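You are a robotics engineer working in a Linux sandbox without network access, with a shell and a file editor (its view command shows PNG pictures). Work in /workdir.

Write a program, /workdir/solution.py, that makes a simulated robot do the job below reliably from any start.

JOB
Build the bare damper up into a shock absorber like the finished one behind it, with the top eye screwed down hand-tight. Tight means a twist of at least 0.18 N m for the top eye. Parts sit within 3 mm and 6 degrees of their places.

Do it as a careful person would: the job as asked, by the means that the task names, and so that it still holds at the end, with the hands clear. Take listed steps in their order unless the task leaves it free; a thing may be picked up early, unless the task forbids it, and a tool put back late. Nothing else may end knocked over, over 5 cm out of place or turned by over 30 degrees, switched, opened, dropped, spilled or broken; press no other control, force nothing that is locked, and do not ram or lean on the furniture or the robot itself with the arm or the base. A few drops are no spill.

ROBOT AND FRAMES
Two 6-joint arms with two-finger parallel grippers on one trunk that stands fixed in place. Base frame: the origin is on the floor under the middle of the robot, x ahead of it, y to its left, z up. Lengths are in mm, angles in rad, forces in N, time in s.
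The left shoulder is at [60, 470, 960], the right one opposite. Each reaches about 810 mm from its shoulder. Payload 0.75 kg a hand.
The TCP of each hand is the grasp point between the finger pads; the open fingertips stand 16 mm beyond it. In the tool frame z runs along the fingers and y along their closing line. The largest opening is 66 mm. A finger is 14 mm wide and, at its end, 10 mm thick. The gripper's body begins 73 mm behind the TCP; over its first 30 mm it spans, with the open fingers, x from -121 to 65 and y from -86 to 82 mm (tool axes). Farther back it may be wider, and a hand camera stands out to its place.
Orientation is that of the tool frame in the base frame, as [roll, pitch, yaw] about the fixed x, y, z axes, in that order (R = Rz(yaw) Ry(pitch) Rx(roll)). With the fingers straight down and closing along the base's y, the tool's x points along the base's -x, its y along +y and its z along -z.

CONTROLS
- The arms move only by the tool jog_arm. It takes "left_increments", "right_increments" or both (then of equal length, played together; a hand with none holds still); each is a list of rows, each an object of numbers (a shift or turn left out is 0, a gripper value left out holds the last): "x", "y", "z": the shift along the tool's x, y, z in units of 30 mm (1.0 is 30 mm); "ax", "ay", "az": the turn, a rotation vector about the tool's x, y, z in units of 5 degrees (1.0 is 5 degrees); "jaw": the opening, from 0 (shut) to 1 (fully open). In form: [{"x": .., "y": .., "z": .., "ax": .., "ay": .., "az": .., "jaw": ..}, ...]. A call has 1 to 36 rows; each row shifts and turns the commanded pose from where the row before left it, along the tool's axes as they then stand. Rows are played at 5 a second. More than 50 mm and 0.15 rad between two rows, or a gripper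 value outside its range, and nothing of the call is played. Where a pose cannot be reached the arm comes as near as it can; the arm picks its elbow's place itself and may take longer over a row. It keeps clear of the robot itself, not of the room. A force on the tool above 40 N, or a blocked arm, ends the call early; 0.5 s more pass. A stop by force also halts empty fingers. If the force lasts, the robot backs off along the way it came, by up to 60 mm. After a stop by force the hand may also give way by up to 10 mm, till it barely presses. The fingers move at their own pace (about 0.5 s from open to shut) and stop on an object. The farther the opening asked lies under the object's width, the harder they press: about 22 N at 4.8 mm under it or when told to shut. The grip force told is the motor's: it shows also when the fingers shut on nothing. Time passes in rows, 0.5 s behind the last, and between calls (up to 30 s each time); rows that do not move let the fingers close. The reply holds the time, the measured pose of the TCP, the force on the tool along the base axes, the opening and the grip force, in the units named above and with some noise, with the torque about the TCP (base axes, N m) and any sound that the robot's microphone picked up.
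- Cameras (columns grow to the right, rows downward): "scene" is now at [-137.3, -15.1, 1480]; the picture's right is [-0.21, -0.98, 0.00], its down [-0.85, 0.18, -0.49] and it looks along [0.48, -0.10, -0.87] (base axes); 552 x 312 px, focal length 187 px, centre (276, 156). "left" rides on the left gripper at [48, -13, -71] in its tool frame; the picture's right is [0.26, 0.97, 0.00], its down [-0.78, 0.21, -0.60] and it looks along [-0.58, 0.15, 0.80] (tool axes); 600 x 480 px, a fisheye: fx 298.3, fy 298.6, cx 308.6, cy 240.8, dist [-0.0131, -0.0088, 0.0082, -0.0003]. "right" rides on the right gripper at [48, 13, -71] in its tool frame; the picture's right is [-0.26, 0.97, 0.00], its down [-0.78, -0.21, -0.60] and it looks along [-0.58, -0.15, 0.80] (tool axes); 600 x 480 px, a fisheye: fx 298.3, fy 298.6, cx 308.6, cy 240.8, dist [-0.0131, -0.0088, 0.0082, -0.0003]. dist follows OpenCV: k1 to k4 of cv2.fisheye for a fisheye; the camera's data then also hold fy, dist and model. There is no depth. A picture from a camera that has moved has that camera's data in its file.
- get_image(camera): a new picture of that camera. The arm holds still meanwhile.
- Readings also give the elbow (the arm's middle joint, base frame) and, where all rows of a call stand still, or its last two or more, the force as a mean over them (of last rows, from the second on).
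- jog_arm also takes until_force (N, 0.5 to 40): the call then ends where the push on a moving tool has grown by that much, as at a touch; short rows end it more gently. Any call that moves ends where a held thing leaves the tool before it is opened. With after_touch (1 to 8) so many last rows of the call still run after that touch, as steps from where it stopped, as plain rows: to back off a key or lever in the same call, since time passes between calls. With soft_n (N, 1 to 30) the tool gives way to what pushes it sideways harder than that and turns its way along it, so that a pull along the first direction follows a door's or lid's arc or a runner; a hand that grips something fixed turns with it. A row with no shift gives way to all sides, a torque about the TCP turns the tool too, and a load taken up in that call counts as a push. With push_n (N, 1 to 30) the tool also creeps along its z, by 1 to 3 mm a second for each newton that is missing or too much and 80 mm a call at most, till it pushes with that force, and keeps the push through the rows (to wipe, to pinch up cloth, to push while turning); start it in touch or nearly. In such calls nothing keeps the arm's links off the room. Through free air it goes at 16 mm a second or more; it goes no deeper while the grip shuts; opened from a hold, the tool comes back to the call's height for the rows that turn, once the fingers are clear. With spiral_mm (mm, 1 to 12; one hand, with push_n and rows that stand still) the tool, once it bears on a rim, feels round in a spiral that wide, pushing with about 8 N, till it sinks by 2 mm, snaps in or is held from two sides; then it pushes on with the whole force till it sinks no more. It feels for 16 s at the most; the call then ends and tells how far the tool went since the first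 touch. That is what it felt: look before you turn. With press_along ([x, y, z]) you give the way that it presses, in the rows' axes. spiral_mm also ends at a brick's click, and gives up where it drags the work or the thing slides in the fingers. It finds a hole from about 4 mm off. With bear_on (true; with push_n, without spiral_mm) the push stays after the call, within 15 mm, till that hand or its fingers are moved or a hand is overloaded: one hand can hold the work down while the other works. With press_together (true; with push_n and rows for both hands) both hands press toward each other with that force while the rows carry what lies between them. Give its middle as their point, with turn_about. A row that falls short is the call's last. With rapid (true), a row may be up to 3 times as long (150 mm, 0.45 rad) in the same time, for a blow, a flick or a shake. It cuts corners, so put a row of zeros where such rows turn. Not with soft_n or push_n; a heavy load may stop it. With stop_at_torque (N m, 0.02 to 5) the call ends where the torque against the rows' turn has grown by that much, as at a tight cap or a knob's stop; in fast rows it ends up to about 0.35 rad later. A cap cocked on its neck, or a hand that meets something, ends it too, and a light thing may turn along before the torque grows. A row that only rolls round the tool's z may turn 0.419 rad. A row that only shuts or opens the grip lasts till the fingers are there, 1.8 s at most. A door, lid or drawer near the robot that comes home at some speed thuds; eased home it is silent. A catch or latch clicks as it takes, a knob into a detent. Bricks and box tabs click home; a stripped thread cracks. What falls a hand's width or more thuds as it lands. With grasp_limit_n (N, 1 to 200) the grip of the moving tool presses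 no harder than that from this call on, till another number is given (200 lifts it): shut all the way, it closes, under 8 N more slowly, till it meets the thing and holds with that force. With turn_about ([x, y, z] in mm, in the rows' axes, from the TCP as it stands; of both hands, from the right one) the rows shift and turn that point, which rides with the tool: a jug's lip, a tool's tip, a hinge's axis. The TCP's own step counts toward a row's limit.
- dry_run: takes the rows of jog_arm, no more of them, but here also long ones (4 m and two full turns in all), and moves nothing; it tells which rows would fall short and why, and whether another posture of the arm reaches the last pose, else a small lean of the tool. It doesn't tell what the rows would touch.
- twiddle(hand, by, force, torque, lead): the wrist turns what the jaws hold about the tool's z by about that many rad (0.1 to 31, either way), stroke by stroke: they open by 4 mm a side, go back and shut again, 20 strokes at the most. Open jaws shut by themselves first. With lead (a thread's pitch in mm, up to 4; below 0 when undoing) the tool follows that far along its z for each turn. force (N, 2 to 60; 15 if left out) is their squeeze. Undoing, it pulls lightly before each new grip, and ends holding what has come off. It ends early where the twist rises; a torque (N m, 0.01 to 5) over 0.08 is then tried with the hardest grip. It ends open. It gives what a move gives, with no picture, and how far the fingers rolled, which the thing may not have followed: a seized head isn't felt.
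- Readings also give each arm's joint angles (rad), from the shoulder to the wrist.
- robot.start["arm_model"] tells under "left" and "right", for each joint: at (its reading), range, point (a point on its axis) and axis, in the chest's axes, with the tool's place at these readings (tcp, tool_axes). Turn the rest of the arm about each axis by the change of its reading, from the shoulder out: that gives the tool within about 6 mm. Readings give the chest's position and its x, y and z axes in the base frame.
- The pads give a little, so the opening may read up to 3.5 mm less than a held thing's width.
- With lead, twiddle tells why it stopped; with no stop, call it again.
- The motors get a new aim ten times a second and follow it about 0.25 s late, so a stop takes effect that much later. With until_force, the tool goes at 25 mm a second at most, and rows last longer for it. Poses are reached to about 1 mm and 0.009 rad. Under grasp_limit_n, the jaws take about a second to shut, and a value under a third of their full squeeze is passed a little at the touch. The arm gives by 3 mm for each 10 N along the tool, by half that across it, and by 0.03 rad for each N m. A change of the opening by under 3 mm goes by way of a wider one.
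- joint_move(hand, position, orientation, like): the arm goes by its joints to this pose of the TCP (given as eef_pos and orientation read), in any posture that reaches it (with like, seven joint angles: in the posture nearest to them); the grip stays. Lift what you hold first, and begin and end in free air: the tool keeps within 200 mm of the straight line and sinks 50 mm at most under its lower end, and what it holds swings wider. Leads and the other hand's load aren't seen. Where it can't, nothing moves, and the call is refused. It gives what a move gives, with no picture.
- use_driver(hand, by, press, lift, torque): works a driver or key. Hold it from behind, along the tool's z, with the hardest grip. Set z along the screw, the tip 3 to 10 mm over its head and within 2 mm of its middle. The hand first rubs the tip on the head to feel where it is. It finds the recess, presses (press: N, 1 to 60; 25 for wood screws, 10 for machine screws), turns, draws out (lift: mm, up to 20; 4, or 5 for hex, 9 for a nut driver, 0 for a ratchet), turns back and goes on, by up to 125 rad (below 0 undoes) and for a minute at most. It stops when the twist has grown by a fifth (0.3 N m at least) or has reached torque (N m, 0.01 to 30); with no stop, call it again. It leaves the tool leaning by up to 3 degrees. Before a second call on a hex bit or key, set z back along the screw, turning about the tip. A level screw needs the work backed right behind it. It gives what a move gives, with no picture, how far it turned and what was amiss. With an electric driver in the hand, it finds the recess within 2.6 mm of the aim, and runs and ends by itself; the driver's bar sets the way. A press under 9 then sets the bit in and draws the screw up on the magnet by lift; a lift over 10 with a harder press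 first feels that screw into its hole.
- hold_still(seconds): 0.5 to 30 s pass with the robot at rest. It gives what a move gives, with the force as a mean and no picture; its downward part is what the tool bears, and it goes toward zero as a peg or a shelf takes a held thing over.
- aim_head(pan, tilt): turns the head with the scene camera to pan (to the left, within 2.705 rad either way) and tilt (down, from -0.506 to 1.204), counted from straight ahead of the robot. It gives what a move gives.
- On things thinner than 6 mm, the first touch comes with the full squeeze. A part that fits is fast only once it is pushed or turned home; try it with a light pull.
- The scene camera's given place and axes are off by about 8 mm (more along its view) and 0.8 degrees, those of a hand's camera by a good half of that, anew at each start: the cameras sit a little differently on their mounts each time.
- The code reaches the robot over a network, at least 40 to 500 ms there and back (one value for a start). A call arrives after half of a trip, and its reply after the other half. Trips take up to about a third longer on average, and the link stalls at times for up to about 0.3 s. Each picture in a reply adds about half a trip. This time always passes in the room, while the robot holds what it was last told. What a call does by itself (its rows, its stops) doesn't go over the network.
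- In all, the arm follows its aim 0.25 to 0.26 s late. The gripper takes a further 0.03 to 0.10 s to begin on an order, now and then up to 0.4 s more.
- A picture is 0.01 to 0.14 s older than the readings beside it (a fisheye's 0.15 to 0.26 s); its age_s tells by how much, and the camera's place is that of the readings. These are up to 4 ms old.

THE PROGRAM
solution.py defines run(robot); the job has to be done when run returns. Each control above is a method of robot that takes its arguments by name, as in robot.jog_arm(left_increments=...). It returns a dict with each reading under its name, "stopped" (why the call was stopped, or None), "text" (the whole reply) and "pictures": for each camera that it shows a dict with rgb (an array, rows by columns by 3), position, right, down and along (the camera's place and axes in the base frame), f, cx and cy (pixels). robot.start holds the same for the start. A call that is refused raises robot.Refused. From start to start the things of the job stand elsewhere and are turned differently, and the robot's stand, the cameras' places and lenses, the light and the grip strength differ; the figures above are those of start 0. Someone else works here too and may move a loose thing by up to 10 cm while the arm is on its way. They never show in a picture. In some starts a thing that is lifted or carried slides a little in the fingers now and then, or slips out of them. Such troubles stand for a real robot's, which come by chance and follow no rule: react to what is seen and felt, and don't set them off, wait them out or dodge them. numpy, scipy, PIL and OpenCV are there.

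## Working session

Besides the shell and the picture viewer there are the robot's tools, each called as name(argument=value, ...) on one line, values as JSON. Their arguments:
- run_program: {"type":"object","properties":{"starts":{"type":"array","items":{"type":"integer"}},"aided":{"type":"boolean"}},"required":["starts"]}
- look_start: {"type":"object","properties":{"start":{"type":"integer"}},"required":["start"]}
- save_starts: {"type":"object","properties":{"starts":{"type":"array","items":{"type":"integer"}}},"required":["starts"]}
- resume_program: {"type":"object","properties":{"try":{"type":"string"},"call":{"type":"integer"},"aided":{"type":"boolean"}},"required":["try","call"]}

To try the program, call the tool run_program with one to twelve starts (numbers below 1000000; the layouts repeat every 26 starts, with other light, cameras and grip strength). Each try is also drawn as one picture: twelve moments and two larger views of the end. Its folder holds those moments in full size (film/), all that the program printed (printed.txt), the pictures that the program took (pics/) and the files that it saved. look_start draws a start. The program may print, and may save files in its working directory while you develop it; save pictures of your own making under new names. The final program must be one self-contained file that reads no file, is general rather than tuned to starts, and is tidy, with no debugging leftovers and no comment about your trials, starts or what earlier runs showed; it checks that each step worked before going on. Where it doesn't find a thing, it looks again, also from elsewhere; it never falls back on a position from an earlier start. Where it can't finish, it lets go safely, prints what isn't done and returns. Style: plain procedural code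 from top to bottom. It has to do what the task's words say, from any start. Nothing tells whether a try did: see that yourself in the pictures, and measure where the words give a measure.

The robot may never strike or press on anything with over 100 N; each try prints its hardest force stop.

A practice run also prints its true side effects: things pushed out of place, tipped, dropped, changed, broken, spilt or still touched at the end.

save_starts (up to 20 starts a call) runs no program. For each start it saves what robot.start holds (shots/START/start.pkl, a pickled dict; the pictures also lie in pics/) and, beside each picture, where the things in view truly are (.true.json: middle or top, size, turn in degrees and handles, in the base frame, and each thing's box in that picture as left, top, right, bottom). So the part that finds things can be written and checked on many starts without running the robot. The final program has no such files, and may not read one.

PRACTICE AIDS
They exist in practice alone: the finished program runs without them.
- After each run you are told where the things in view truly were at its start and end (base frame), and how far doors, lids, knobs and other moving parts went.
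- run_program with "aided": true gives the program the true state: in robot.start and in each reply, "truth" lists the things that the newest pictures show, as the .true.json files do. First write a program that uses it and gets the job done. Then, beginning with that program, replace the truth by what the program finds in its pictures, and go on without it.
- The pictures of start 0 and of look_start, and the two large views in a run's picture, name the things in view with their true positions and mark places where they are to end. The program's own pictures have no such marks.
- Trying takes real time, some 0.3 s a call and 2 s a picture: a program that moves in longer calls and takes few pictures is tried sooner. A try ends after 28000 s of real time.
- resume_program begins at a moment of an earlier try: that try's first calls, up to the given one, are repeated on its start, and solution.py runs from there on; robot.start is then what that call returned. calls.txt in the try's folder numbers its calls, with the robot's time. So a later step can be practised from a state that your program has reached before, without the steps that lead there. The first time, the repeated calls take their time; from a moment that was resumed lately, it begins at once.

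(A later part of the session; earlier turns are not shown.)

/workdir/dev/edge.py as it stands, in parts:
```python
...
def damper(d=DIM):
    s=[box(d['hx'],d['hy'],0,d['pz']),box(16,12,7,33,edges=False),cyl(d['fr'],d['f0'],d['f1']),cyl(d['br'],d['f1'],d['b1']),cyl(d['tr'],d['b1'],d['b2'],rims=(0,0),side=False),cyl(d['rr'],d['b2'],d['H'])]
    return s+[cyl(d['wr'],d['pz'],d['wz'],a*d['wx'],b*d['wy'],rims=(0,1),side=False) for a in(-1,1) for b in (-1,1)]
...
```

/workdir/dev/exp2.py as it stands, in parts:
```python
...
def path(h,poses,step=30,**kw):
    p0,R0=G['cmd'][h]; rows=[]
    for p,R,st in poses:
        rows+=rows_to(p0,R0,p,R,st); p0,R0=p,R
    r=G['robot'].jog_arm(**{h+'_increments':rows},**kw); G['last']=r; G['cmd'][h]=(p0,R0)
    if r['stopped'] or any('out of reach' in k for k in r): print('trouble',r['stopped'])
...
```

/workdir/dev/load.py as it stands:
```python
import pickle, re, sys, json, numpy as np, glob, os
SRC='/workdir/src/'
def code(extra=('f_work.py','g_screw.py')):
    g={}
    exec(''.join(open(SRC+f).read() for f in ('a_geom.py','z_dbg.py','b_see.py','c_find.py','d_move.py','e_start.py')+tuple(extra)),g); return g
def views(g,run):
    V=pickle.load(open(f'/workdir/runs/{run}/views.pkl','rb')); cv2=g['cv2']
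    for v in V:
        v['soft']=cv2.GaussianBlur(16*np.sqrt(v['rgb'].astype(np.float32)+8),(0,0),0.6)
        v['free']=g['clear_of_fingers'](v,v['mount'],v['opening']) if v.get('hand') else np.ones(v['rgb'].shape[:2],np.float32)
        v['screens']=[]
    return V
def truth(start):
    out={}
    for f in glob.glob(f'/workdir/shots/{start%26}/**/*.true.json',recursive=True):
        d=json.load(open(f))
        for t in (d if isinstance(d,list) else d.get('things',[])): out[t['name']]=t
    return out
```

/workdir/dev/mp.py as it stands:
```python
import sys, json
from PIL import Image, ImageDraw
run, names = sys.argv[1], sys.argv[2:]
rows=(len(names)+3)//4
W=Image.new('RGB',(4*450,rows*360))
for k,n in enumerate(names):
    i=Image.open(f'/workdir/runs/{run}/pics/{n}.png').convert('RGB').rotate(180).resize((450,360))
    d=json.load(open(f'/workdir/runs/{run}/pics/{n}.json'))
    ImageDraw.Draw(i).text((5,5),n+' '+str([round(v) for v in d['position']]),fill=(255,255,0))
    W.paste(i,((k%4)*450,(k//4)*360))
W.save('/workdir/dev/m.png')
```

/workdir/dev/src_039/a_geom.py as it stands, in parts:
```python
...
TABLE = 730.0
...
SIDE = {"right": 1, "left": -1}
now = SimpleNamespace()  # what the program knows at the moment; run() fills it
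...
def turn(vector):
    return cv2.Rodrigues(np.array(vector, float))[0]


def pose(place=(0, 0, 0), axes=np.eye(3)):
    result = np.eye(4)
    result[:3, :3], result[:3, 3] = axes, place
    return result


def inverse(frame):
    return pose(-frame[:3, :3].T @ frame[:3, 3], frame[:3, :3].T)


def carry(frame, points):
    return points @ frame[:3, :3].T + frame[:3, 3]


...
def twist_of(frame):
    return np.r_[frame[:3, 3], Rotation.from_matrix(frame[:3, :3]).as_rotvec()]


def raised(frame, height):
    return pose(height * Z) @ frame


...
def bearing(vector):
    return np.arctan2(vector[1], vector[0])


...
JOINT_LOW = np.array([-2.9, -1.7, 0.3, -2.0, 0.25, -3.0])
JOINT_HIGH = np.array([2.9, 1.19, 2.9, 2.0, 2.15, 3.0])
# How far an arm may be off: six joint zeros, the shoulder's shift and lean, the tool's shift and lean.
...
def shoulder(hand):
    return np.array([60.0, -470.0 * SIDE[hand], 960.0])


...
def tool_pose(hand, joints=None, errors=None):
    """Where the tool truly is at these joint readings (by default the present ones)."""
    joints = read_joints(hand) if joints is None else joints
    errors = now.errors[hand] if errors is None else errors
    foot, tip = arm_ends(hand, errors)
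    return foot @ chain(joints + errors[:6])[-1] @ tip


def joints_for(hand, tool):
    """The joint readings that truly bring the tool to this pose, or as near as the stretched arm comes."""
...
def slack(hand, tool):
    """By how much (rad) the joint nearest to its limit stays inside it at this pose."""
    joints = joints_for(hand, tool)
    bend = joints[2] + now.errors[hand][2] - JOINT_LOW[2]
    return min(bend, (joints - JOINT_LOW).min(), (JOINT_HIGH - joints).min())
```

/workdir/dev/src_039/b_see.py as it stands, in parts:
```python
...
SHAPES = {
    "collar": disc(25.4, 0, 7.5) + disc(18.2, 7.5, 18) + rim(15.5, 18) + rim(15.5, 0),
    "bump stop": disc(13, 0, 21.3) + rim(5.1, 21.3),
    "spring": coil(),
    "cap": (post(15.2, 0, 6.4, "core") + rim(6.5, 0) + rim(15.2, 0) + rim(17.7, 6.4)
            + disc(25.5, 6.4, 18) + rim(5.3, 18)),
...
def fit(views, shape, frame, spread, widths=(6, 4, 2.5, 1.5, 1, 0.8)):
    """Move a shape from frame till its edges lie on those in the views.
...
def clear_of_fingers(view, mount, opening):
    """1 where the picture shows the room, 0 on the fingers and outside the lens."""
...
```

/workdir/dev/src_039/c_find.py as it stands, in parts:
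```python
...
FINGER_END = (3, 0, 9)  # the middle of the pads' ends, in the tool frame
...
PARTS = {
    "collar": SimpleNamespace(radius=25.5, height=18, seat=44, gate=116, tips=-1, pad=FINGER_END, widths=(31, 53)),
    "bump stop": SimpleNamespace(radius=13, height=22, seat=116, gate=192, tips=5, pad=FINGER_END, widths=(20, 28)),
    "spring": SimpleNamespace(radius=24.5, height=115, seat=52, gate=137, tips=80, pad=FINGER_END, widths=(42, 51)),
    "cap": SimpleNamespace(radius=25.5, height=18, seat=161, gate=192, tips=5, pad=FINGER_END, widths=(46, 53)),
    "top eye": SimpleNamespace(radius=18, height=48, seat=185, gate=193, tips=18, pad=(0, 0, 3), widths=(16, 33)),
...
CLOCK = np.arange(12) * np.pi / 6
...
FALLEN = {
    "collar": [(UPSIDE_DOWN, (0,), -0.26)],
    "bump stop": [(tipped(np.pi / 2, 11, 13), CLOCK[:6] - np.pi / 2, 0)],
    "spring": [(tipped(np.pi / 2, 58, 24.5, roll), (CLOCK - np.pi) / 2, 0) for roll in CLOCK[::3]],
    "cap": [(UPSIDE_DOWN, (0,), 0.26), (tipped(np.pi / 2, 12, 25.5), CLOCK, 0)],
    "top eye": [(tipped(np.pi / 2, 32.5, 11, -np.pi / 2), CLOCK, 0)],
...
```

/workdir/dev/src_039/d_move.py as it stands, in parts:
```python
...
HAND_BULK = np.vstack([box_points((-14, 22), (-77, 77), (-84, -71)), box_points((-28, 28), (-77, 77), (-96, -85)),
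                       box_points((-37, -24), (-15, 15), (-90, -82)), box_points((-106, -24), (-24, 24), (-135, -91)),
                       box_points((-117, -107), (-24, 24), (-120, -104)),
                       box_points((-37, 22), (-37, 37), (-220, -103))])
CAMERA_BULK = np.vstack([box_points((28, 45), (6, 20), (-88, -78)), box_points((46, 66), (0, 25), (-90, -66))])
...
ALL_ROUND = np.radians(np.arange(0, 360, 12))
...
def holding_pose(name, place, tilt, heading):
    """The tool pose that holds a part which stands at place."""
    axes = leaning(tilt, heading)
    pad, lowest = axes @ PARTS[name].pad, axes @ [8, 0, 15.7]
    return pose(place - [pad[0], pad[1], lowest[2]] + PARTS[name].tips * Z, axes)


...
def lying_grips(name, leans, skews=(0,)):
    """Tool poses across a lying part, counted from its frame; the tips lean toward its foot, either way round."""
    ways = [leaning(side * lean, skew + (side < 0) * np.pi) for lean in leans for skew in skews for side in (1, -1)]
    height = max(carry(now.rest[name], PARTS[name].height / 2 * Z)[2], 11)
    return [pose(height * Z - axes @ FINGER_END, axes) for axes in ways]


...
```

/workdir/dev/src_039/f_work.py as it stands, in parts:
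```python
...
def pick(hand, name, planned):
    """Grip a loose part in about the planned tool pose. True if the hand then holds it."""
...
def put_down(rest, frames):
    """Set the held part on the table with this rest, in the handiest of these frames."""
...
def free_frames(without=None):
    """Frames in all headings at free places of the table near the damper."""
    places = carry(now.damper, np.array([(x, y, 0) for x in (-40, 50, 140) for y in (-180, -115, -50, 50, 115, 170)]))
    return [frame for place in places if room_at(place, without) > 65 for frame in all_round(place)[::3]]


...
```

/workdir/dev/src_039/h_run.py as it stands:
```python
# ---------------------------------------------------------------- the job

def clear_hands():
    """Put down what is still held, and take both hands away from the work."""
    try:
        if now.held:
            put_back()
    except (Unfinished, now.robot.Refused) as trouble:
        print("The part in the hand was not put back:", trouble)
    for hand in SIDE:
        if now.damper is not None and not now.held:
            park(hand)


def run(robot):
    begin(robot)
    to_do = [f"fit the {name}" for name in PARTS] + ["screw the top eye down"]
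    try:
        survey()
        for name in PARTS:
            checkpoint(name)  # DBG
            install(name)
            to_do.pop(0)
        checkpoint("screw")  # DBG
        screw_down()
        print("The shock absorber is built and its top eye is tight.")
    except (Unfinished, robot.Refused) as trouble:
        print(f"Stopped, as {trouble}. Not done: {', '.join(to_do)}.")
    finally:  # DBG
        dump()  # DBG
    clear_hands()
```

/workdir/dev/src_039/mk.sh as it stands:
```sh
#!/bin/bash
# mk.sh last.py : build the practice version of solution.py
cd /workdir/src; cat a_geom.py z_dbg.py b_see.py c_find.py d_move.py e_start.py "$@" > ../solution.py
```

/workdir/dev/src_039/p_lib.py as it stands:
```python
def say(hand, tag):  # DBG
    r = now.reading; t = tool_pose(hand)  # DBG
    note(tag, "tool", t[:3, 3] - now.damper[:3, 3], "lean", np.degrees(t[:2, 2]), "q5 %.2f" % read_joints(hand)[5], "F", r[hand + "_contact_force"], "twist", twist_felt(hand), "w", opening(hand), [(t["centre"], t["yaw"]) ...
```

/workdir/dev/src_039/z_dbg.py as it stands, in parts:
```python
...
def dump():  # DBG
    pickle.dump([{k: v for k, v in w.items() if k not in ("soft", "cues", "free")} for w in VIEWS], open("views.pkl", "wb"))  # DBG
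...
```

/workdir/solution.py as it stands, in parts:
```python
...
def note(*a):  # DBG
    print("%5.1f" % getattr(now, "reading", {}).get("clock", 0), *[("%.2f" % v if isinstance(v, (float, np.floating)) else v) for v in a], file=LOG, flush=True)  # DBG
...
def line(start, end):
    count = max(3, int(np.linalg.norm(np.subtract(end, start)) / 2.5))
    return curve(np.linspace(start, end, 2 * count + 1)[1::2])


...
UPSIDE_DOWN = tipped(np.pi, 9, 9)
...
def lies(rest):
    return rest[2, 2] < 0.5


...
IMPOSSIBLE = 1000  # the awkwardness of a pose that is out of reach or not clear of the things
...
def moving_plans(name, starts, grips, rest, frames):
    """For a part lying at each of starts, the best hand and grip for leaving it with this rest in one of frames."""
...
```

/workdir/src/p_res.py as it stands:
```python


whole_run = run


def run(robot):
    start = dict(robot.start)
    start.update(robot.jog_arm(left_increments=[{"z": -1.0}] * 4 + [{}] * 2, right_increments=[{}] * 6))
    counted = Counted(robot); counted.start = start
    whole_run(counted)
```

```bash
cd /workdir; cat > dev/t40.py <<'E'
import sys; sys.path.insert(0,'/workdir/dev')
from load import *
from PIL import Image
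g=code(); globals().update({k:v for k,v in g.items() if not k.startswith('__') and k not in('code','views')})
V=views(g,'042_start140')
ref=[v for v in V if v.get('hand')=='left'][-1]; mount=ref['mount']
for n in ('058','063'):
    d=json.load(open(f'runs/039_start140/pics/{n}_left.json'))
    v=dict(ref); v['rgb']=np.array(Image.open(f'runs/039_start140/pics/{n}_left.png').convert('RGB'))
    v['soft']=cv2.GaussianBlur(16*np.sqrt(v['rgb'].astype(np.float32)+8),(0,0),0.6)
    v['free']=clear_of_fingers(v,mount,48.3); v['pose']=mount; v['screens']=[]
    print(n,'camera along',np.round(d['along'],2))
    res=[]
    for tilt in (0,0.2,0.4,0.6):
      for slide in (0,10,20,30):
        for h in np.arange(6)*np.pi/3:
            guess=inverse(raised(holding_pose('spring',np.zeros(3),tilt,0),slide))@pose(axes=turn(h*Z))
            f,s,_=fit([v],SHAPES['spring'],guess,np.diag([3,3,4,.05,.05,.3]),(10,7,5,3,2,1.5,1,.8))
            res.append((s,f))
    res.sort(key=lambda r:-r[0])
    for s,f in res[:4]:
        print(' %.2f'%s,'pad in spring frame',carry(inverse(f),np.array(FINGER_END,float)),'axis in tool',f[:3,2],'heading %.0f'%np.degrees(bearing(f[:,0])))
E
python3 dev/t40.py; ls runs/039_start140 runs/039_start140/film; grep -rn "arm_model" dev/*.py runs/00*/printed.txt | cut -c1-1500 | head -5
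```

```text
058 camera along [ 0.85 -0.14 -0.51]
 0.64 pad in spring frame [ 0.46 -0.   87.49] axis in tool [-0.38 -0.   -0.92] heading -169
 0.64 pad in spring frame [ 0.54  0.14 87.73] axis in tool [-0.38 -0.   -0.92] heading -158
 0.64 pad in spring frame [ 0.41  0.11 87.48] axis in tool [-0.39 -0.   -0.92] heading -168
 0.64 pad in spring frame [ 0.61  0.16 87.74] axis in tool [-0.38 -0.   -0.92] heading -159
063 camera along [ 0.7  -0.51 -0.5 ]
 0.66 pad in spring frame [  3.13   0.76 114.03] axis in tool [-0.48 -0.01 -0.88] heading -162
 0.66 pad in spring frame [  3.12   0.25 113.82] axis in tool [-0.48 -0.01 -0.88] heading -172
 0.66 pad in spring frame [  3.09   0.38 113.89] axis in tool [-0.48 -0.01 -0.88] heading -170
 0.66 pad in spring frame [  3.05   0.49 113.83] axis in tool [-0.48 -0.01 -0.88] heading -171
runs/039_start140:
calls.txt
film
film.png
pics
printed.txt
solution.py

runs/039_start140/film:
00_0s.png
01_16s.png
02_24s.png
03_40s.png
04_50s.png
05_64s.png
06_76s.png
07_94s.png
08_101s.png
09_135s.png
10_155s.png
11_167s.png
dev/base.py:45:    pickle.dump(dict(log=LOG,model=G['robot'].start.get('arm_model'),start={k:v for k,v in G['robot'].start.items()}),open('log.pkl','wb'))
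runs/004_start1/printed.txt:1:['stopped', 'text', 'clock', 'left_eef_pos', 'left_orientation', 'left_contact_force', 'left_torque', 'left_gripper_width', 'left_gripper_force', 'left_joint angles', 'left_elbow', 'right_eef_pos', 'right_orientation', 'right_contact_force', 'right_torque', 'right_gripper_width', 'right_gripper_force', 'right_joint angles', 'right_elbow', 'chest position', 'chest axes', 'head pan, tilt', 'truth', 'pictures', 'arm_model']
```

```bash
cd /workdir; python3 - <<'E'
import pickle,glob
for f in sorted(glob.glob('runs/*/log.pkl'))[:3]:
    d=pickle.load(open(f,'rb'))
    if d.get('model'):
        import json; print(f); 
        for j in d['model']['left'] if isinstance(d['model']['left'],list) else d['model']['left'].items(): print(j)
        break
E
python3 - <<'E'
import sys; sys.path.insert(0,'/workdir/dev')
from load import *
import itertools
# where parts start, over all runs, and how far from the nearer shoulder
rows=[]
for s in range(26):
    t=truth(s)
    for n,v in t.items():
        if any(k in n for k in ('collar','bump','shock spring','spring cap','top eye')):
            c=v.get('centre') or v.get('middle')
            D=min(np.hypot(c[0]-60,c[1]-470),np.hypot(c[0]-60,c[1]+470))
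            rows.append((D,s,n,c))
rows.sort(key=lambda r:-r[0])
print(len(rows))
for r in rows[:15]: print(r)
D=np.array([r[0] for r in rows]); print(np.percentile(D,[0,10,50,90,100]))
E
```

```text
runs/005_start1/log.pkl
('at', [1.06378, 0.41225, 0.0, 0.82973, 0.00244, 1.923, 1.05889])
('range', [[-3.05433, 3.05433], [-1.81514, 1.22173], [0.0, 0.0], [0.03491, 3.10669], [-3.05433, 3.05433], [-1.8326, 2.19911], [-3.05433, 3.05433]])
('point', [[60.0, 470.0, -48.1], [60.0, 470.0, 0.0], [60.0, 470.0, 0.0], [144.9, 317.2, 251.0], [236.8, 151.7, 315.6], [282.8, 69.0, 347.9], [281.4, 71.0, 243.1]])
('axis', [[0.0, 0.0, -1.0], [0.8742, 0.4856, 0.0], [0.0, 0.0, 0.0], [0.8742, 0.4856, 0.0], [-0.4596, 0.8273, -0.3229], [0.8745, 0.4849, -0.0023], [0.0134, -0.0194, 0.9997]])
('slides', [False, False, False, False, False, False, False])
('tcp', [280.2, 72.9, 148.2])
('tool_axes', [[-0.9999, 0.0048, 0.0127], [0.005, 0.9998, 0.0194], [-0.0126, 0.0194, -0.9997]])
130
(np.float64(680.9478687829194), 25, 'red shock spring', [563.0, -11.0, 787.0])
(np.float64(676.4732071560558), 14, 'yellow bump stop', [556.0, 10.0, 741.0])
(np.float64(659.4694837519019), 12, 'red shock spring', [560.0, 40.0, 787.0])
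(np.float64(656.2994743255551), 16, 'top eye', [600.0, -97.0, 754.0])
(np.float64(645.174395028197), 6, 'yellow bump stop', [567.0, -71.0, 741.0])
(np.float64(642.3488148973266), 10, 'spring collar', [596.0, 116.0, 739.0])
(np.float64(642.1090250105507), 0, 'spring collar', [508.0, -10.0, 739.0])
(np.float64(637.8165880564726), 7, 'yellow bump stop', [509.0, -17.0, 741.0])
(np.float64(631.320045618702), 20, 'black spring cap', [534.0, 53.0, 739.0])
(np.float64(630.7408342576213), 21, 'red shock spring', [505.0, 23.0, 787.0])
(np.float64(630.6353938687552), 1, 'yellow bump stop', [525.0, -44.0, 741.0])
(np.float64(618.0129448482451), 22, 'top eye', [498.0, 34.0, 754.0])
(np.float64(613.2943828211702), 11, 'black spring cap', [469.0, 13.0, 739.0])
(np.float64(606.7495364645943), 9, 'top eye', [573.0, -146.0, 754.0])
(np.float64(600.1874707122766), 1, 'red shock spring', [531.0, 98.0, 787.0])
[293.84689891 366.43180145 509.75083004 607.4040211  680.94786878]
```

```bash
cd /workdir; cat > dev/t41.py <<'E'
import sys; sys.path.insert(0,'/workdir/dev')
from load import *
g=code(); globals().update({k:v for k,v in g.items() if not k.startswith('__') and k not in('code','views')})
n,state=pickle.load(open('runs/042_start140/state_collar.pkl','rb')); vars(now).update(state)
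print(now.errors['left'], now.damper[:3,3], now.loose['collar'][:3,3])
for hand in SIDE:
    place=now.loose['collar'][:3,3]; out=bearing(place-shoulder(hand)-now.errors[hand][6:9])
    print(hand,'D',np.linalg.norm((place-shoulder(hand)-now.errors[hand][6:9])[:2]))
    for tilt in (0.7,0.82,0.9,1.0):
        for short in (0,8,16,24):
            tool=holding_pose('collar',place-short*turn(out*Z)@X,tilt,out)
            print('  ',tilt,short,joints_for(hand,tool),'slack %.3f'%slack(hand,tool),'low %.1f'%(carry(tool,np.vstack([HAND_BULK,CAMERA_BULK]))[:,2].min()-TABLE))
errs=[]
for f in glob.glob('runs/*/state_collar.pkl'):
    s=pickle.load(open(f,'rb'))[1]
    errs+= [s['errors'][h][:6] for h in SIDE]
errs=np.array(errs); print(len(errs), errs.mean(0), errs.std(0), errs.min(0), errs.max(0))
E
python3 dev/t41.py
```

```text
[  0.04   0.01  -0.01   0.02   0.03   0.05 -19.61  -8.47   1.51   0.    -0.     0.3   -0.21  -0.19  -0.    -0.  ] [381.   6. 730.] [679.3 104.4 730. ]
right D 831.3478858296023
   0.7 0 [ 0.71  1.46  0.2   0.05  0.77 -0.02] slack -0.266 low 24.1
   0.7 8 [ 0.71  1.46  0.2   0.05  0.77 -0.02] slack -0.267 low 24.1
   0.7 16 [ 0.71  1.46  0.2   0.05  0.77 -0.02] slack -0.268 low 24.1
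   0.7 24 [ 0.71  1.46  0.2   0.05  0.77 -0.02] slack -0.269 low 24.1
   0.82 0 [ 0.71  1.48  0.2   0.05  0.62 -0.01] slack -0.293 low 12.3
   0.82 8 [ 0.71  1.48  0.2   0.05  0.62 -0.01] slack -0.295 low 12.3
   0.82 16 [ 0.71  1.49  0.2   0.05  0.62 -0.01] slack -0.296 low 12.3
   0.82 24 [ 0.71  1.49  0.2   0.05  0.62 -0.01] slack -0.298 low 12.3
   0.9 0 [ 0.71  1.5   0.2   0.05  0.52 -0.01] slack -0.314 low 4.4
   0.9 8 [ 0.71  1.51  0.2   0.05  0.52 -0.01] slack -0.316 low 4.4
   0.9 16 [ 0.71  1.51  0.2   0.05  0.52 -0.01] slack -0.317 low 4.4
   0.9 24 [ 0.71  1.51  0.2   0.05  0.52 -0.01] slack -0.319 low 4.4
   1.0 0 [ 0.71  1.53  0.2   0.05  0.4  -0.01] slack -0.342 low -5.7
   1.0 8 [ 0.71  1.53  0.2   0.05  0.39 -0.01] slack -0.344 low -5.7
   1.0 16 [ 0.71  1.54  0.2   0.05  0.39 -0.01] slack -0.346 low -5.7
   1.0 24 [ 0.71  1.54  0.2   0.05  0.39 -0.01] slack -0.348 low -5.7
left D 731.9426138230365
   0.7 0 [-0.55  1.38  0.39 -0.03  0.65 -0.04] slack -0.188 low 24.1
   0.7 8 [-0.55  1.28  0.58 -0.03  0.56 -0.04] slack -0.095 low 24.1
   0.7 16 [-0.55  1.23  0.7  -0.03  0.49 -0.04] slack -0.036 low 24.1
   0.7 24 [-0.55  1.18  0.8  -0.04  0.44 -0.04] slack 0.011 low 24.1
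   0.82 0 [-0.55  1.25  0.71 -0.04  0.34 -0.03] slack -0.062 low 12.3
   0.82 8 [-0.55  1.21  0.8  -0.04  0.29 -0.03] slack -0.016 low 12.3
   0.82 16 [-0.55  1.17  0.89 -0.05  0.25 -0.03] slack -0.004 low 12.3
   0.82 24 [-0.55  1.13  0.96 -0.05  0.21 -0.02] slack -0.044 low 12.3
   0.9 0 [-0.55  1.22  0.82 -0.05  0.18 -0.02] slack -0.070 low 4.4
   0.9 8 [-0.55  1.18  0.9  -0.06  0.14 -0.01] slack -0.113 low 4.4
   0.9 16 [-0.55  1.15  0.97 -0.08  0.1   0.  ] slack -0.152 low 4.4
   0.9 24 [-0.55  1.12  1.04 -0.1   0.06  0.03] slack -0.188 low 4.4
   1.0 0 [-0.55  1.21  0.91 -0.28  0.    0.21] slack -0.250 low -5.7
   1.0 8 [-0.55  1.18  0.98 -2.71 -0.01  2.64] slack -0.709 low -5.7
   1.0 16 [-0.55  1.15  1.05 -3.03  0.02  2.95] slack -1.026 low -5.7
   1.0 24 [-0.55  1.12  1.11 -3.08  0.06  3.01] slack -1.080 low -5.7
142 [ 0.01  0.   -0.   -0.01 -0.01  0.01] [0.05 0.01 0.01 0.04 0.03 0.04] [-0.11 -0.02 -0.03 -0.12 -0.07 -0.11] [0.12 0.03 0.02 0.07 0.05 0.09]
```

```bash
cd /workdir; grep -h "has left the fingers" runs/0{29,33,34,35,37,39,40}_*/printed.txt | sort | uniq -c; echo; grep -l "has left the fingers" runs/0{29,33,34,35,37,39}_*/printed.txt | wc -l; ls -d runs/0{29,33,34,35,37,39}_* | wc -l; python3 dev/mp.py 039_start138 094_left 096_left 104_left 108_right; cat src/f_work.py | sed -n 200,230p
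```

```text
      6 Looking again, as the cap has left the fingers.
      2 Looking again, as the collar has left the fingers.
      3 Looking again, as the spring has left the fingers.
      7 Looking again, as the top eye has left the fingers.

10
45
            if possible and pick(plan.hand, name, plan.tool):
                return plan.hand, plan.tilt
        if not possible and not any(shift_aside(other) for other in nearest[:2]):
            raise Unfinished(f"no hand gets at the {name}")
    raise Unfinished(f"the fingers do not get hold of the {name}")


def look_at_held(hand):
    """Measure how the part lies in the fingers; it swings most easily about their closing line. Gives the view."""
    name, before = now.held.name, now.held.pose
    view = look(hand)
    tool, pad = view["pose"] @ inverse(now.mount[hand]), pose(PARTS[name].pad)
    pivot, to_part = (inverse(before) @ pad)[:3, 3], before[:3, :3].T
    spread = [np.r_[to_part @ shift, 0, 0, 0] for shift in np.diag([3, 0.7, 3])]
    spread += [np.r_[np.cross(pivot, to_part @ swing), to_part @ swing] for swing in np.diag([0.015, 0.06, 0.015])]
    spread += [np.r_[0, 0, 0, 0, 0, 0.15 if name == "spring" else 0.02]]
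    best_merit = 0.3
    for swing in (0, 0.2, -0.2):
        guess = tool @ pad @ pose(axes=turn(swing * Y)) @ inverse(pad) @ before
        found, score, _ = fit([view], SHAPES[name], guess, np.array(spread).T, (10, 7, 5, 3, 2, 1.5, 1, 0.8))
        merit = score - 0.5 * np.linalg.norm(twist_of(inverse(tool @ before) @ found)[3:5])
        if merit > best_merit:
            best_merit, now.held.pose = merit, inverse(tool) @ found
    overlay(view, SHAPES[name], tool @ now.held.pose)  # DBG
    note("in hand", name, twist_of(inverse(before) @ now.held.pose) * DEG, now.held.pose[:3, 3], best_merit, opening(hand))  # DBG
    view["screens"] = placed(tool @ now.held.pose, post(PARTS[name].radius + 1, 0, PARTS[name].height, "core"))
    return view


# ---------------------------------------------------------------- putting a part on
```

View /workdir/dev/m.png

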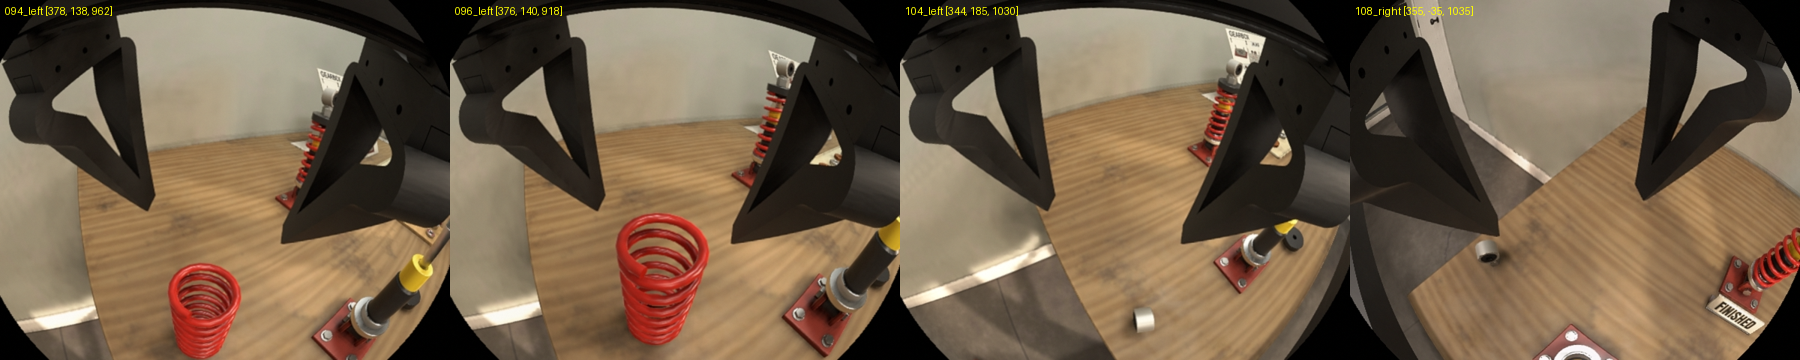

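```bash
cd /workdir; cat > dev/t42.py <<'E'
# in-hand fits with slid guesses, on all archived pictures of held parts
import sys; sys.path.insert(0,'/workdir/dev')
from load import *
from multiprocessing import Pool
g=code(); globals().update({k:v for k,v in g.items() if not k.startswith('__') and k not in('code','views')})
def fits(view,name,before,tool):
    pad=pose(PARTS[name].pad)
    pivot, to_part = (inverse(before) @ pad)[:3, 3], before[:3, :3].T
    spread = [np.r_[to_part @ shift, 0, 0, 0] for shift in np.diag([3, 0.7, 3])]
    spread += [np.r_[np.cross(pivot, to_part @ swing), to_part @ swing] for swing in np.diag([0.015, 0.06, 0.015])]
    spread += [np.r_[0, 0, 0, 0, 0, 0.15 if name == "spring" else 0.02]]
    out=[]
    for swing,slide in ((0,0),(0.2,0),(-0.2,0),(0,12),(0,24)):
        guess = raised(tool @ pad @ pose(axes=turn(swing * Y)) @ inverse(pad) @ before,-slide)
        found, score, _ = fit([view], SHAPES[name], guess, np.array(spread).T, (10, 7, 5, 3, 2, 1.5, 1, 0.8))
        moved=np.linalg.norm(carry(inverse(found)@tool,pad[:3,3])-pivot)
        out.append((score - 0.5 * np.linalg.norm(twist_of(inverse(tool @ before) @ found)[3:5]),moved))
    return out
def one(run):
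    cv2.setNumThreads(1)
    res=[]
    try: V=views(g,run)
    except Exception as e: return res
    for v in V:
        h=v.get('state',{}).get('held')
        if h and v.get('hand')==h.hand:
            tool=v['pose']@inverse(v['mount'])
            a=fits(v,h.name,h.pose,tool)
            # the same picture, had the part been believed 14 and 24 mm deeper in the fingers
            b=[fits(v,h.name,inverse(tool)@raised(tool@h.pose,s),tool) for s in (14,24)]
            res.append((run,v['n'],h.name,a,b))
    return res
if __name__=='__main__':
    runs=[os.path.basename(os.path.dirname(f)) for f in sorted(glob.glob('runs/0[234]*/views.pkl')) if int(os.path.basename(os.path.dirname(f))[:3])>=25]
    print(len(runs),os.cpu_count())
    with Pool(os.cpu_count()) as p: R=sum(p.map(one,runs[-24:],1),[])
    pickle.dump(R,open('dev/t42.pkl','wb'))
E
time python3 dev/t42.py
```

```text
67 2
real	0m44.569s
user	1m10.703s
sys	0m9.064s
```

```bash
cd /workdir; sed -i 's/runs\[-24:\]/runs/' dev/t42.py; python3 dev/t42.py; cat > dev/t43.py <<'E'
import pickle, numpy as np
R=pickle.load(open('/workdir/dev/t42.pkl','rb'))
for name in ("collar","bump stop","spring","cap","top eye"):
    rs=[r for r in R if r[2]==name]
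    # margin by which a far-off solution beats the near ones although nothing slid
    false=[]; 
    for r in rs:
        a=r[3]; near=max(m for m,d in a[:3]); far=max([m for m,d in a[3:] if d>7] or [-1])
        false.append((far-max(near,0.3),r[0],r[1],round(near,2)))
    false.sort(reverse=True)
    print(name,len(rs),'false margins',[(round(f[0],2),)+f[1:] for f in false[:4]])
    for k,s in enumerate((14,24)):
        gain=[]; 
        for r in rs:
            b=r[4][k]; good=max([m for m,d in b if abs(d-s)<4] or [-1]); bad=max([m for m,d in b if abs(d-s)>=4]+[0.3])
            gain.append(good-bad)
        old=np.mean([ (lambda t: t[0]>0.3 and abs(t[1]-s)<4)(max(r[4][k][:3])) for r in rs])
        print('    slid',s,'true margin pct',np.percentile(gain,[5,25,50,75]).round(2),'found now %.2f, before %.2f'%(np.mean(np.array(gain)>0.04),old))
E
python3 dev/t43.py
```

```text
67 2
collar 142 false margins [(np.float64(-0.15), '025_start5', 13, np.float64(0.67)), (np.float64(-0.18), '038_start24', 22, np.float64(0.64)), (np.float64(-0.19), '025_start15', 11, np.float64(0.63)), (np.float64(-0.2), '032_start5', 22, np.float64(0.65))]
    slid 14 true margin pct [0.17 0.26 0.29 0.32] found now 0.99, before 0.41
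    slid 24 true margin pct [0.22 0.27 0.3  0.32] found now 0.99, before 0.01
bump stop 120 false margins [(np.float64(0.0), '025_start13', 17, np.float64(0.69)), (np.float64(-0.11), '038_start24', 34, np.float64(0.49)), (np.float64(-0.16), '028_start44', 23, np.float64(0.48)), (np.float64(-0.17), '025_start2', 19, np.float64(0.55))]
    slid 14 true margin pct [0.14 0.29 0.34 0.37] found now 0.99, before 0.30
    slid 24 true margin pct [0.12 0.29 0.33 0.37] found now 0.99, before 0.00
spring 82 false margins [(np.float64(0.21), '042_start140', 32, np.float64(0.42)), (np.float64(0.0), '038_start19', 28, np.float64(0.59)), (np.float64(-0.07), '032_start0', 31, np.float64(0.37)), (np.float64(-0.09), '038_start22', 40, np.float64(0.53))]
    slid 14 true margin pct [0.06 0.15 0.2  0.24] found now 0.95, before 0.09
    slid 24 true margin pct [0.11 0.21 0.23 0.27] found now 0.96, before 0.00
cap 85 false margins [(np.float64(-0.26), '030_start19', 17, np.float64(0.51)), (np.float64(-0.34), '025_start0', 29, np.float64(0.75)), (np.float64(-0.35), '025_start0', 28, np.float64(0.75)), (np.float64(-0.37), '025_start8', 31, np.float64(0.71))]
    slid 14 true margin pct [0.28 0.37 0.43 0.46] found now 0.99, before 0.34
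    slid 24 true margin pct [0.22 0.36 0.43 0.46] found now 0.98, before 0.00
top eye 98 false margins [(np.float64(-0.05), '026_start8', 20, np.float64(0.28)), (np.float64(-0.09), '025_start13', 36, np.float64(0.53)), (np.float64(-0.11), '025_start13', 35, np.float64(0.55)), (np.float64(-0.11), '032_start13', 60, np.float64(0.54))]
    slid 14 true margin pct [0.09 0.17 0.24 0.28] found now 0.97, before 0.16
    slid 24 true margin pct [0.09 0.17 0.26 0.29] found now 0.98, before 0.03
```

```bash
cd /workdir; grep -v truth runs/042_start140/log.txt | grep -n -B12 -A8 "picture 32 " | cut -c1-200; python3 - <<'E'
import pickle
R=pickle.load(open('/workdir/dev/t42.pkl','rb'))
for r in R:
    if (r[0],r[1]) in (('042_start140',32),('038_start19',28),('025_start13',17),('032_start0',31)): print(r[:3],[(round(float(a),2),round(float(b),1)) for a,b in r[3]])
E
grep truth runs/042_start140/log.txt | tail -4 | cut -c1-200; cat src/f_work.py | sed -n 84,204p
```

```text
148-478.0 === shift aside collar 2000.02 left
149-478.0 === shift aside spring 0.04 left
150-478.0   route left 900 38.87
151-499.9 picture 30 left
152-499.9 close look spring [-0.97  0.2   0.74 -0.   -0.   -3.15] 0.67
153-503.1 came down to -0.35
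154-503.1 picture 31 left
155-503.1 close look spring [ -0.25  -0.14  -0.61   0.     0.   -28.26] 0.64
156-505.9 came down to 1.30
157-507.5 came down to 0.37
158-509.3 gripped spring 48.40 33.60
159-509.3   route left 875 48.93
160:513.0 picture 32 left
161-513.0 in hand spring [-0.13 -0.75 -3.73  0.5  -1.42  0.95] [ 4.48 -0.58 99.78] 0.42 48.00
162-519.7   route left 900 38.64
('025_start13', 17, 'bump stop') [(0.69, 7.2), (0.68, 7.2), (0.65, 6.7), (0.69, 7.6), (0.33, 17.6)]
('032_start0', 31, 'spring') [(0.37, 2.8), (0.37, 2.7), (0.13, 1.7), (0.28, 13.5), (0.31, 14.7)]
('038_start19', 28, 'spring') [(0.59, 9.3), (0.58, 9.3), (0.59, 9.3), (0.59, 9.3), (0.59, 9.4)]
('042_start140', 32, 'spring') [(0.41, 4.6), (0.42, 4.6), (0.4, 4.7), (0.62, 20.2), (0.62, 20.5)]
503.1   truth [('collar', [680.0, 81.0, 739.0], 11.0, 0)]
503.1   truth [('collar', [680.0, 81.0, 739.0], 11.0, 0)]
513.0   truth [('collar', [680.0, 81.0, 739.0], 11.0, 0)]
513.0   truth [('collar', [680.0, 81.0, 739.0], 11.0, 0)]
    centred[1, 3] = 0
    now.held = SimpleNamespace(name=name, hand=hand, taken=centred @ now.rest[name], pose=centred @ now.rest[name])
    if on_table and not (lies(now.rest[name]) and name in now.stood):
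        now.stood[name] = frame[:3, 3]
    if not on_table:
        draw_off(hand)
    return True


def all_round(place):
    return [pose(place, turn(heading * Z)) for heading in ALL_ROUND]


def put_down(rest, frames):
    """Set the held part on the table with this rest, in the handiest of these frames."""
    name, hand = now.held.name, now.held.hand
    grip = now.held.taken if name in DISCS else now.held.pose
    tool = setting_pose(hand, name, grip, rest, frames)[1]
    frame = tool @ grip @ inverse(rest)
    travel(hand, raised(tool, 35))
    if name not in DISCS:
        look_at_held(hand)
        tool = frame @ rest @ inverse(now.held.pose)
    glide(hand, raised(tool, 8))
    glide(hand, raised(tool, -2), 3, free=False)
    if np.linalg.norm((tool_pose(hand) - tool)[:3, 3]) > 20:
        raise Unfinished(f"the {name} does not get down to the table")
    now.held, now.loose[name], now.rest[name] = None, frame, rest
    set_fingers(hand, grip_gap(name))


def stand_up(name):
    """Stand up a fallen part; where that is awkward, first lay it in a handier direction. False if no hand can."""
    raising = lying_grips(name, (0.55, 0.65, 0.8))
    turning = lying_grips(name, (-0.7, -0.35, 0, 0.35, 0.7), (-0.6, 0, 0.6) if name == "top eye" else (0,))
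    for reluctance in (6, 40):
        frame, rest = now.loose[name], now.rest[name]
        spots = all_round(frame[:3, 3]) + all_round(now.stood.get(name, frame[:3, 3]))
        direct, *later = moving_plans(name, [frame] + spots, raising, STANDING, spots)
        least = min(plan.cost for plan in later)
        handy = [spot for spot, plan in zip(spots, later) if plan.cost <= least + 2]
        detour = moving_plans(name, [frame], turning, rest, handy)[0]
        note("=== stand up", name, direct.cost, direct.hand, detour.cost, detour.hand, least)  # DBG
        if min(direct.cost, detour.cost + least) >= IMPOSSIBLE:
            return False
        plan, goal = direct, (STANDING, spots)
        if direct.cost > detour.cost + least + reluctance:
            plan, goal = detour, (rest, handy)
        if not pick(plan.hand, name, plan.tool):
            break
        put_down(*goal)
        if plan is direct:
            break
    return True


def free_frames(without=None):
    """Frames in all headings at free places of the table near the damper."""
    places = carry(now.damper, np.array([(x, y, 0) for x in (-40, 50, 140) for y in (-180, -115, -50, 50, 115, 170)]))
    return [frame for place in places if room_at(place, without) > 65 for frame in all_round(place)[::3]]


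def tip_over(name):
    """Right a fallen disc. False if no hand can.

    Near the table the hand cannot turn it all the way, so it is turned past its balance and let go as low as may be.
    """
    frame, frames = now.loose[name], free_frames(name)
    starts = all_round(frame[:3, 3]) if now.rest[name] is UPSIDE_DOWN else [frame]
    grips = lying_grips(name, (0, 0.35, 0.6, 0.7, 0.78, 0.88))
    if not frames:
        return False
    for height in (30, 44, 54):
        plan = cheapest(moving_plans(name, starts, grips, tipped(1.1, 9, height), frames))
        note("=== tip over", name, height, plan.cost, plan.hand, (inverse(plan.start) @ plan.tool)[:3, 2], plan.tool[2, 0])  # DBG
        if plan.cost < IMPOSSIBLE:
            now.loose[name] = plan.start
            if pick(plan.hand, name, plan.tool):
                put_down(tipped(1.1, 9, height), frames)
                forget(name)
            return True
    return False


def shift_aside(name):
    """Move a part, as it stands or lies, to a free place near the damper. False if no hand can."""
    frames, rest = free_frames(), now.rest[name]
    headings = CLOCK[::3] if name == "top eye" else ALL_ROUND[::2]
    grips = [holding_pose(name, np.zeros(3), tilt, heading) for tilt in (0, 0.4, 0.7, 0.82) for heading in headings]
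    if lies(rest):
        grips = lying_grips(name, (-0.7, -0.35, 0, 0.35, 0.7), CLOCK[:6] if rest is UPSIDE_DOWN else (0,))
    if not frames:
        return False
    plan = moving_plans(name, [now.loose[name]], grips, rest, frames)[0]
    note("=== shift aside", name, plan.cost, plan.hand)  # DBG
    if plan.cost < IMPOSSIBLE and pick(plan.hand, name, plan.tool):
        put_down(rest, frames)
    return plan.cost < IMPOSSIBLE


def take(name):
    """Find a part and grip it upright, making room for that where needed. Gives the hand and the grip's tilt."""
    for _ in range(8):
        for other in 2 * list(PARTS):
            if other not in now.loose and other not in now.fitted:
                find_again(other)
        if name not in now.loose:
            continue
        place = now.loose[name][:3, 3]
        nearest = sorted(now.loose, key=lambda other: np.linalg.norm(now.loose[other][:3, 3] - place))
        if lies(now.rest[name]):
            possible = tip_over(name) if name in DISCS else stand_up(name)
        else:
            plan = fitting_plan(name)
            possible = plan.cost < IMPOSSIBLE
            note("=== plan", name, plan.cost, plan.hand, np.degrees(plan.tilt), np.degrees(bearing(-plan.tool[:, 0])))  # DBG
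            if possible and pick(plan.hand, name, plan.tool):
                return plan.hand, plan.tilt
        if not possible and not any(shift_aside(other) for other in nearest[:2]):
            raise Unfinished(f"no hand gets at the {name}")
    raise Unfinished(f"the fingers do not get hold of the {name}")
```

```bash
cd /workdir; sed -n 1,12p dev/t10.py | cut -c1-700; cat > dev/t44.py <<'E'
import sys; sys.path.insert(0,'/workdir/dev')
from load import *
g=code(); globals().update({k:v for k,v in g.items() if not k.startswith('__') and k not in('code','views')})
n,state=pickle.load(open('runs/042_start140/state_collar.pkl','rb')); vars(now).update(state)
now.errors={h:np.zeros(16) for h in SIDE}; now.bumps=[]
rng=np.random.default_rng(0)
names={'spring collar':'collar','yellow bump stop':'bump stop','red shock spring':'spring','black spring cap':'cap','top eye':'top eye'}
starts={v:[] for v in names.values()}
for s in range(26):
    for k,t in truth(s).items():
        if k in names: starts[names[k]].append(np.r_[(t.get('centre') or t.get('middle'))[:2],TABLE])
def reach(frame,grips):
    return any(min(slack(h,frame@gr),slack(h,raised(frame@gr,45)))>0 and carry(frame@gr,np.vstack([HAND_BULK,CAMERA_BULK]))[:,2].min()>TABLE+3 for gr in grips for h in SIDE)
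for high in (1.19,1.215):
  JOINT_HIGH[1]=high
  for name,sd in (('spring',60),('top eye',35),('bump stop',50)):
    now.rest[name]=FALLEN[name][0][0]
    base=lying_grips(name,(-0.7,-0.35,0,0.35,0.7),(-0.6,0,0.6) if name=='top eye' else (0,))+lying_grips(name,(0.55,0.65,0.8))
    h=max(carry(now.rest[name], PARTS[name].height / 2 * Z)[2], 11)
    def rolled(a): return [pose(h*Z,turn(r*X))@pose(-h*Z)@gr for gr in base for r in (a,-a)]
    def skewed(a): return lying_grips(name,(-0.8,0.8),(-a,a))
    cnt=np.zeros(4); N=0
    for p in starts[name]:
        for k in range(12):
            f=pose(p+np.r_[rng.normal(0,sd,2),0],turn(rng.uniform(0,7)*Z)); N+=1
            if not reach(f,base):
                cnt[0]+=1; cnt[1]+=not reach(f,rolled(0.3)); cnt[2]+=not reach(f,skewed(0.4)); cnt[3]+=not reach(f,skewed(0.4)+skewed(1.1)+skewed(1.57))
    print(high,name,'lying: out of reach now / with roll / skew .4 / any skew',(cnt/N).round(3))
  for name in PARTS:
    headings = CLOCK[::3] if name == "top eye" else ALL_ROUND[::2]
    base=[holding_pose(name, np.zeros(3), tilt, heading) for tilt in (0.82,0.7,0.4,0) for heading in headings]
    far=[holding_pose(name, -8*turn(heading*Z)@X, 0.82, heading) for heading in ALL_ROUND]
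    cnt=np.zeros(2); N=0
    for p in starts[name]:
        for k in range(30):
            q=p+rng.uniform(50,100)*turn(rng.uniform(0,7)*Z)@X; N+=1
            if min(np.linalg.norm((q-shoulder(h))[:2]) for h in SIDE)<600: continue
            f=pose(q,turn(rng.uniform(0,7)*Z))
            if not reach(f,base): cnt[0]+=1; cnt[1]+=not reach(f,far)
    print(high,name,'moved: out of reach now / with tips',(cnt/N).round(3))
E
time python3 dev/t44.py
```

```text
from t3 import *
NAMES={'collar':'spring collar','bump stop':'yellow bump stop','spring':'red shock spring','cap':'black spring cap','top eye':'top eye'}
DAM={0:(380,95),1:(380,-50),2:(330,50),3:(330,-150),4:(380,-100),5:(330,50),6:(430,-50),7:(330,-100),8:(330,-50),9:(380,-150),10:(380,0),11:(380,100),12:(430,-150),13:(430,50),14:(330,-50),15:(330,-100),16:(330,-200),17:(330,-100),18:(330,50),19:(380,100),20:(330,-100),21:(430,-100),22:(330,-150),23:(330,-150),24:(380,-100),25:(380,-100)}
def setup(st):
    reset(); now.parked={h:True for h in SIDE}; now.held=None
    now.damper=pose([*DAM[st],730],turn((np.pi/4 if st==0 else 0)*Z)); now.finished=[now.damper@pose((234,-154,0))]
    T={t['name']:t for t in json.load(open(f'/workdir/shots/{st}/pics/000_scene.true.json'))['things']}
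    now.loose={n:pose([*T[k]['centre'][:2],730],turn(np.radians(T[k]['yaw'])*Z)) for n,k in NAMES.items()}
if __name__=='__main__':
  t=time.time()
  for st in range(26):
    setup(st); s=[]
1.19 spring lying: out of reach now / with roll / skew .4 / any skew [0.05 0.02 0.02 0.01]
1.19 top eye lying: out of reach now / with roll / skew .4 / any skew [0. 0. 0. 0.]
1.19 bump stop lying: out of reach now / with roll / skew .4 / any skew [0.04 0.02 0.02 0.02]
1.19 collar moved: out of reach now / with tips [0. 0.]
1.19 bump stop moved: out of reach now / with tips [0.01 0.01]
1.19 spring moved: out of reach now / with tips [0. 0.]
1.19 cap moved: out of reach now / with tips [0. 0.]
1.19 top eye moved: out of reach now / with tips [0.01 0.  ]
1.215 spring lying: out of reach now / with roll / skew .4 / any skew [0.04 0.02 0.02 0.01]
1.215 top eye lying: out of reach now / with roll / skew .4 / any skew [0.02 0.01 0.01 0.  ]
1.215 bump stop lying: out of reach now / with roll / skew .4 / any skew [0.04 0.01 0.01 0.  ]
1.215 collar moved: out of reach now / with tips [0. 0.]
1.215 bump stop moved: out of reach now / with tips [0.01 0.  ]
1.215 spring moved: out of reach now / with tips [0. 0.]
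1.215 cap moved: out of reach now / with tips [0. 0.]
1.215 top eye moved: out of reach now / with tips [0. 0.]
real	0m11.432s
user	0m11.231s
sys	0m0.085s
```

```bash
cd /workdir/src; python3 - <<'E'
import re
def sub(f,a,b):
    s=open(f).read(); assert s.count(a)==1,(f,a,s.count(a)); open(f,'w').write(s.replace(a,b))
sub('a_geom.py','JOINT_HIGH = np.array([2.9, 1.19,','JOINT_HIGH = np.array([2.9, 1.215,')
sub('f_work.py','''    """Measure how the part lies in the fingers; it swings most easily about their closing line. Gives the view."""''',
 '''    """Measure how the part lies in the fingers; it may swing about their closing line or slide. Gives the view."""''')
sub('f_work.py','''    for swing in (0, 0.2, -0.2):
        guess = tool @ pad @ pose(axes=turn(swing * Y)) @ inverse(pad) @ before
''','''    for swing, slide in ((0, 0), (0.2, 0), (-0.2, 0), (0, 12), (0, 24)):
        guess = raised(tool @ pad @ pose(axes=turn(swing * Y)) @ inverse(pad) @ before, -slide)
''')
sub('f_work.py','''        merit = score - 0.5 * np.linalg.norm(twist_of(inverse(tool @ before) @ found)[3:5])
''','''        merit = score - 0.5 * np.linalg.norm(twist_of(inverse(tool @ before) @ found)[3:5]) - 0.002 * slide
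''')
sub('f_work.py','''    if np.linalg.norm((tool_pose(hand) - tool)[:3, 3]) > 20:
        raise''','''    miss = (tool_pose(hand) - tool)[:3, 3]
    if np.hypot(*miss[:2]) > 20 or miss[2] > 40:  # a part that has slid in the fingers meets the table early
        raise''')
sub('f_work.py','''    """Move a part, as it stands or lies, to a free place near the damper. False if no hand can."""
    frames, rest = free_frames(), now.rest[name]
    headings = CLOCK[::3] if name == "top eye" else ALL_ROUND[::2]
    grips = [holding_pose(name, np.zeros(3), tilt, heading) for tilt in (0, 0.4, 0.7, 0.82) for heading in headings]
    if lies(rest):
        grips = lying_grips(name, (-0.7, -0.35, 0, 0.35, 0.7), CLOCK[:6] if rest is UPSIDE_DOWN else (0,))
    if not frames:
        return False
    plan = moving_plans(name, [now.loose[name]], grips, rest, frames)[0]
    note("=== shift aside", name, plan.cost, plan.hand)  # DBG
    if plan.cost < IMPOSSIBLE and pick(plan.hand, name, plan.tool):
        put_down(rest, frames)
    return plan.cost < IMPOSSIBLE
''','''    """Move a part, as it stands or lies, to a free place near the damper. False if no hand can.

    One that stands at the very end of the reach is taken with the fingertips, a little short of its middle.
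    """
    frames, rest = free_frames(), now.rest[name]
    if not frames:
        return False
    headings = CLOCK[::3] if name == "top eye" else ALL_ROUND[::2]
    ways = [[holding_pose(name, np.zeros(3), tilt, heading) for tilt in (0, 0.4, 0.7, 0.82) for heading in headings],
            [holding_pose(name, turn(heading * Z) @ X * -8, 0.82, heading) for heading in ALL_ROUND]]
    if lies(rest):
        ways = [lying_grips(name, (-0.7, -0.35, 0, 0.35, 0.7), CLOCK[:6] if rest is UPSIDE_DOWN else (0,))]
    for grips in ways:
        plan = moving_plans(name, [now.loose[name]], grips, rest, frames)[0]
        note("=== shift aside", name, plan.cost, plan.hand)  # DBG
        if plan.cost < IMPOSSIBLE:
            if pick(plan.hand, name, plan.tool):
                put_down(rest, frames)
            return True
    return False
''')
sub('f_work.py','''        place = now.loose[name][:3, 3]
        nearest = sorted(now.loose, key=lambda other: np.linalg.norm(now.loose[other][:3, 3] - place))
''','''        apart = {other: np.linalg.norm((frame - now.loose[name])[:3, 3]) for other, frame in now.loose.items()}
        nearest = [other for other in sorted(apart, key=apart.get) if apart[other] < 190]
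''')
E
./mk.sh f_work.py g_screw.py p_lib.py h_run.py p_res.py; python3 -m py_compile ../solution.py
```

```text
(no output)
```

resume_program(try="039_start140", call=33, aided=true)

```text
start 140: the program ran to its end; ended at 204 s after 26 calls; force stops 0; side effects: none; picture: runs/043_start140/film.png
truly, at the start (base frame, mm): spring collar middle [596.0, 116.0, 739.0], turned 11.0 degrees; yellow bump stop middle [494.0, -172.0, 741.0], turned -109.0 degrees; red shock spring middle [472.0, 72.0, 787.0], turned -57.0 degrees; black spring cap middle [316.0, 64.0, 739.0], turned -138.0 degrees; top eye middle [332.0, -72.0, 754.0], turned -108.0 degrees; silver gear shaft middle [420.0, -365.0, 777.0], turned 90.0 degrees; small red-sealed bearing middle [335.0, -365.0, 742.0], turned 90.0 degrees
truly, at the end (base frame, mm): spring collar middle [680.0, 81.0, 739.0], turned 11.0 degrees; yellow bump stop middle [494.0, -172.0, 741.0], turned -109.0 degrees; red shock spring middle [472.0, 72.0, 787.0], turned -57.0 degrees; black spring cap middle [316.0, 64.0, 739.0], turned -138.0 degrees; top eye middle [332.0, -72.0, 754.0], turned -108.0 degrees; brown gear shaft middle [420.0, -429.0, 777.0], turned 90.0 degrees; silver gear shaft middle [420.0, -365.0, 777.0], turned 90.0 degrees; large red-sealed bearing middle [335.0, -429.0, 744.0], turned 90.0 degrees; small red-sealed bearing middle [335.0, -365.0, 742.0], turned 90.0 degrees; shaft block middle [375.0, -397.0, 742.0], turned -90.0 degrees; small silver gear middle [545.0, -470.0, 740.0], turned 70.0 degrees; medium brown gear middle [545.0, -385.0, 740.0], turned -120.0 degrees
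Stopped, as no hand gets at the collar. Not done: fit the collar, fit the bump stop, fit the spring, fit the cap, fit the top eye, screw the top eye down.
```

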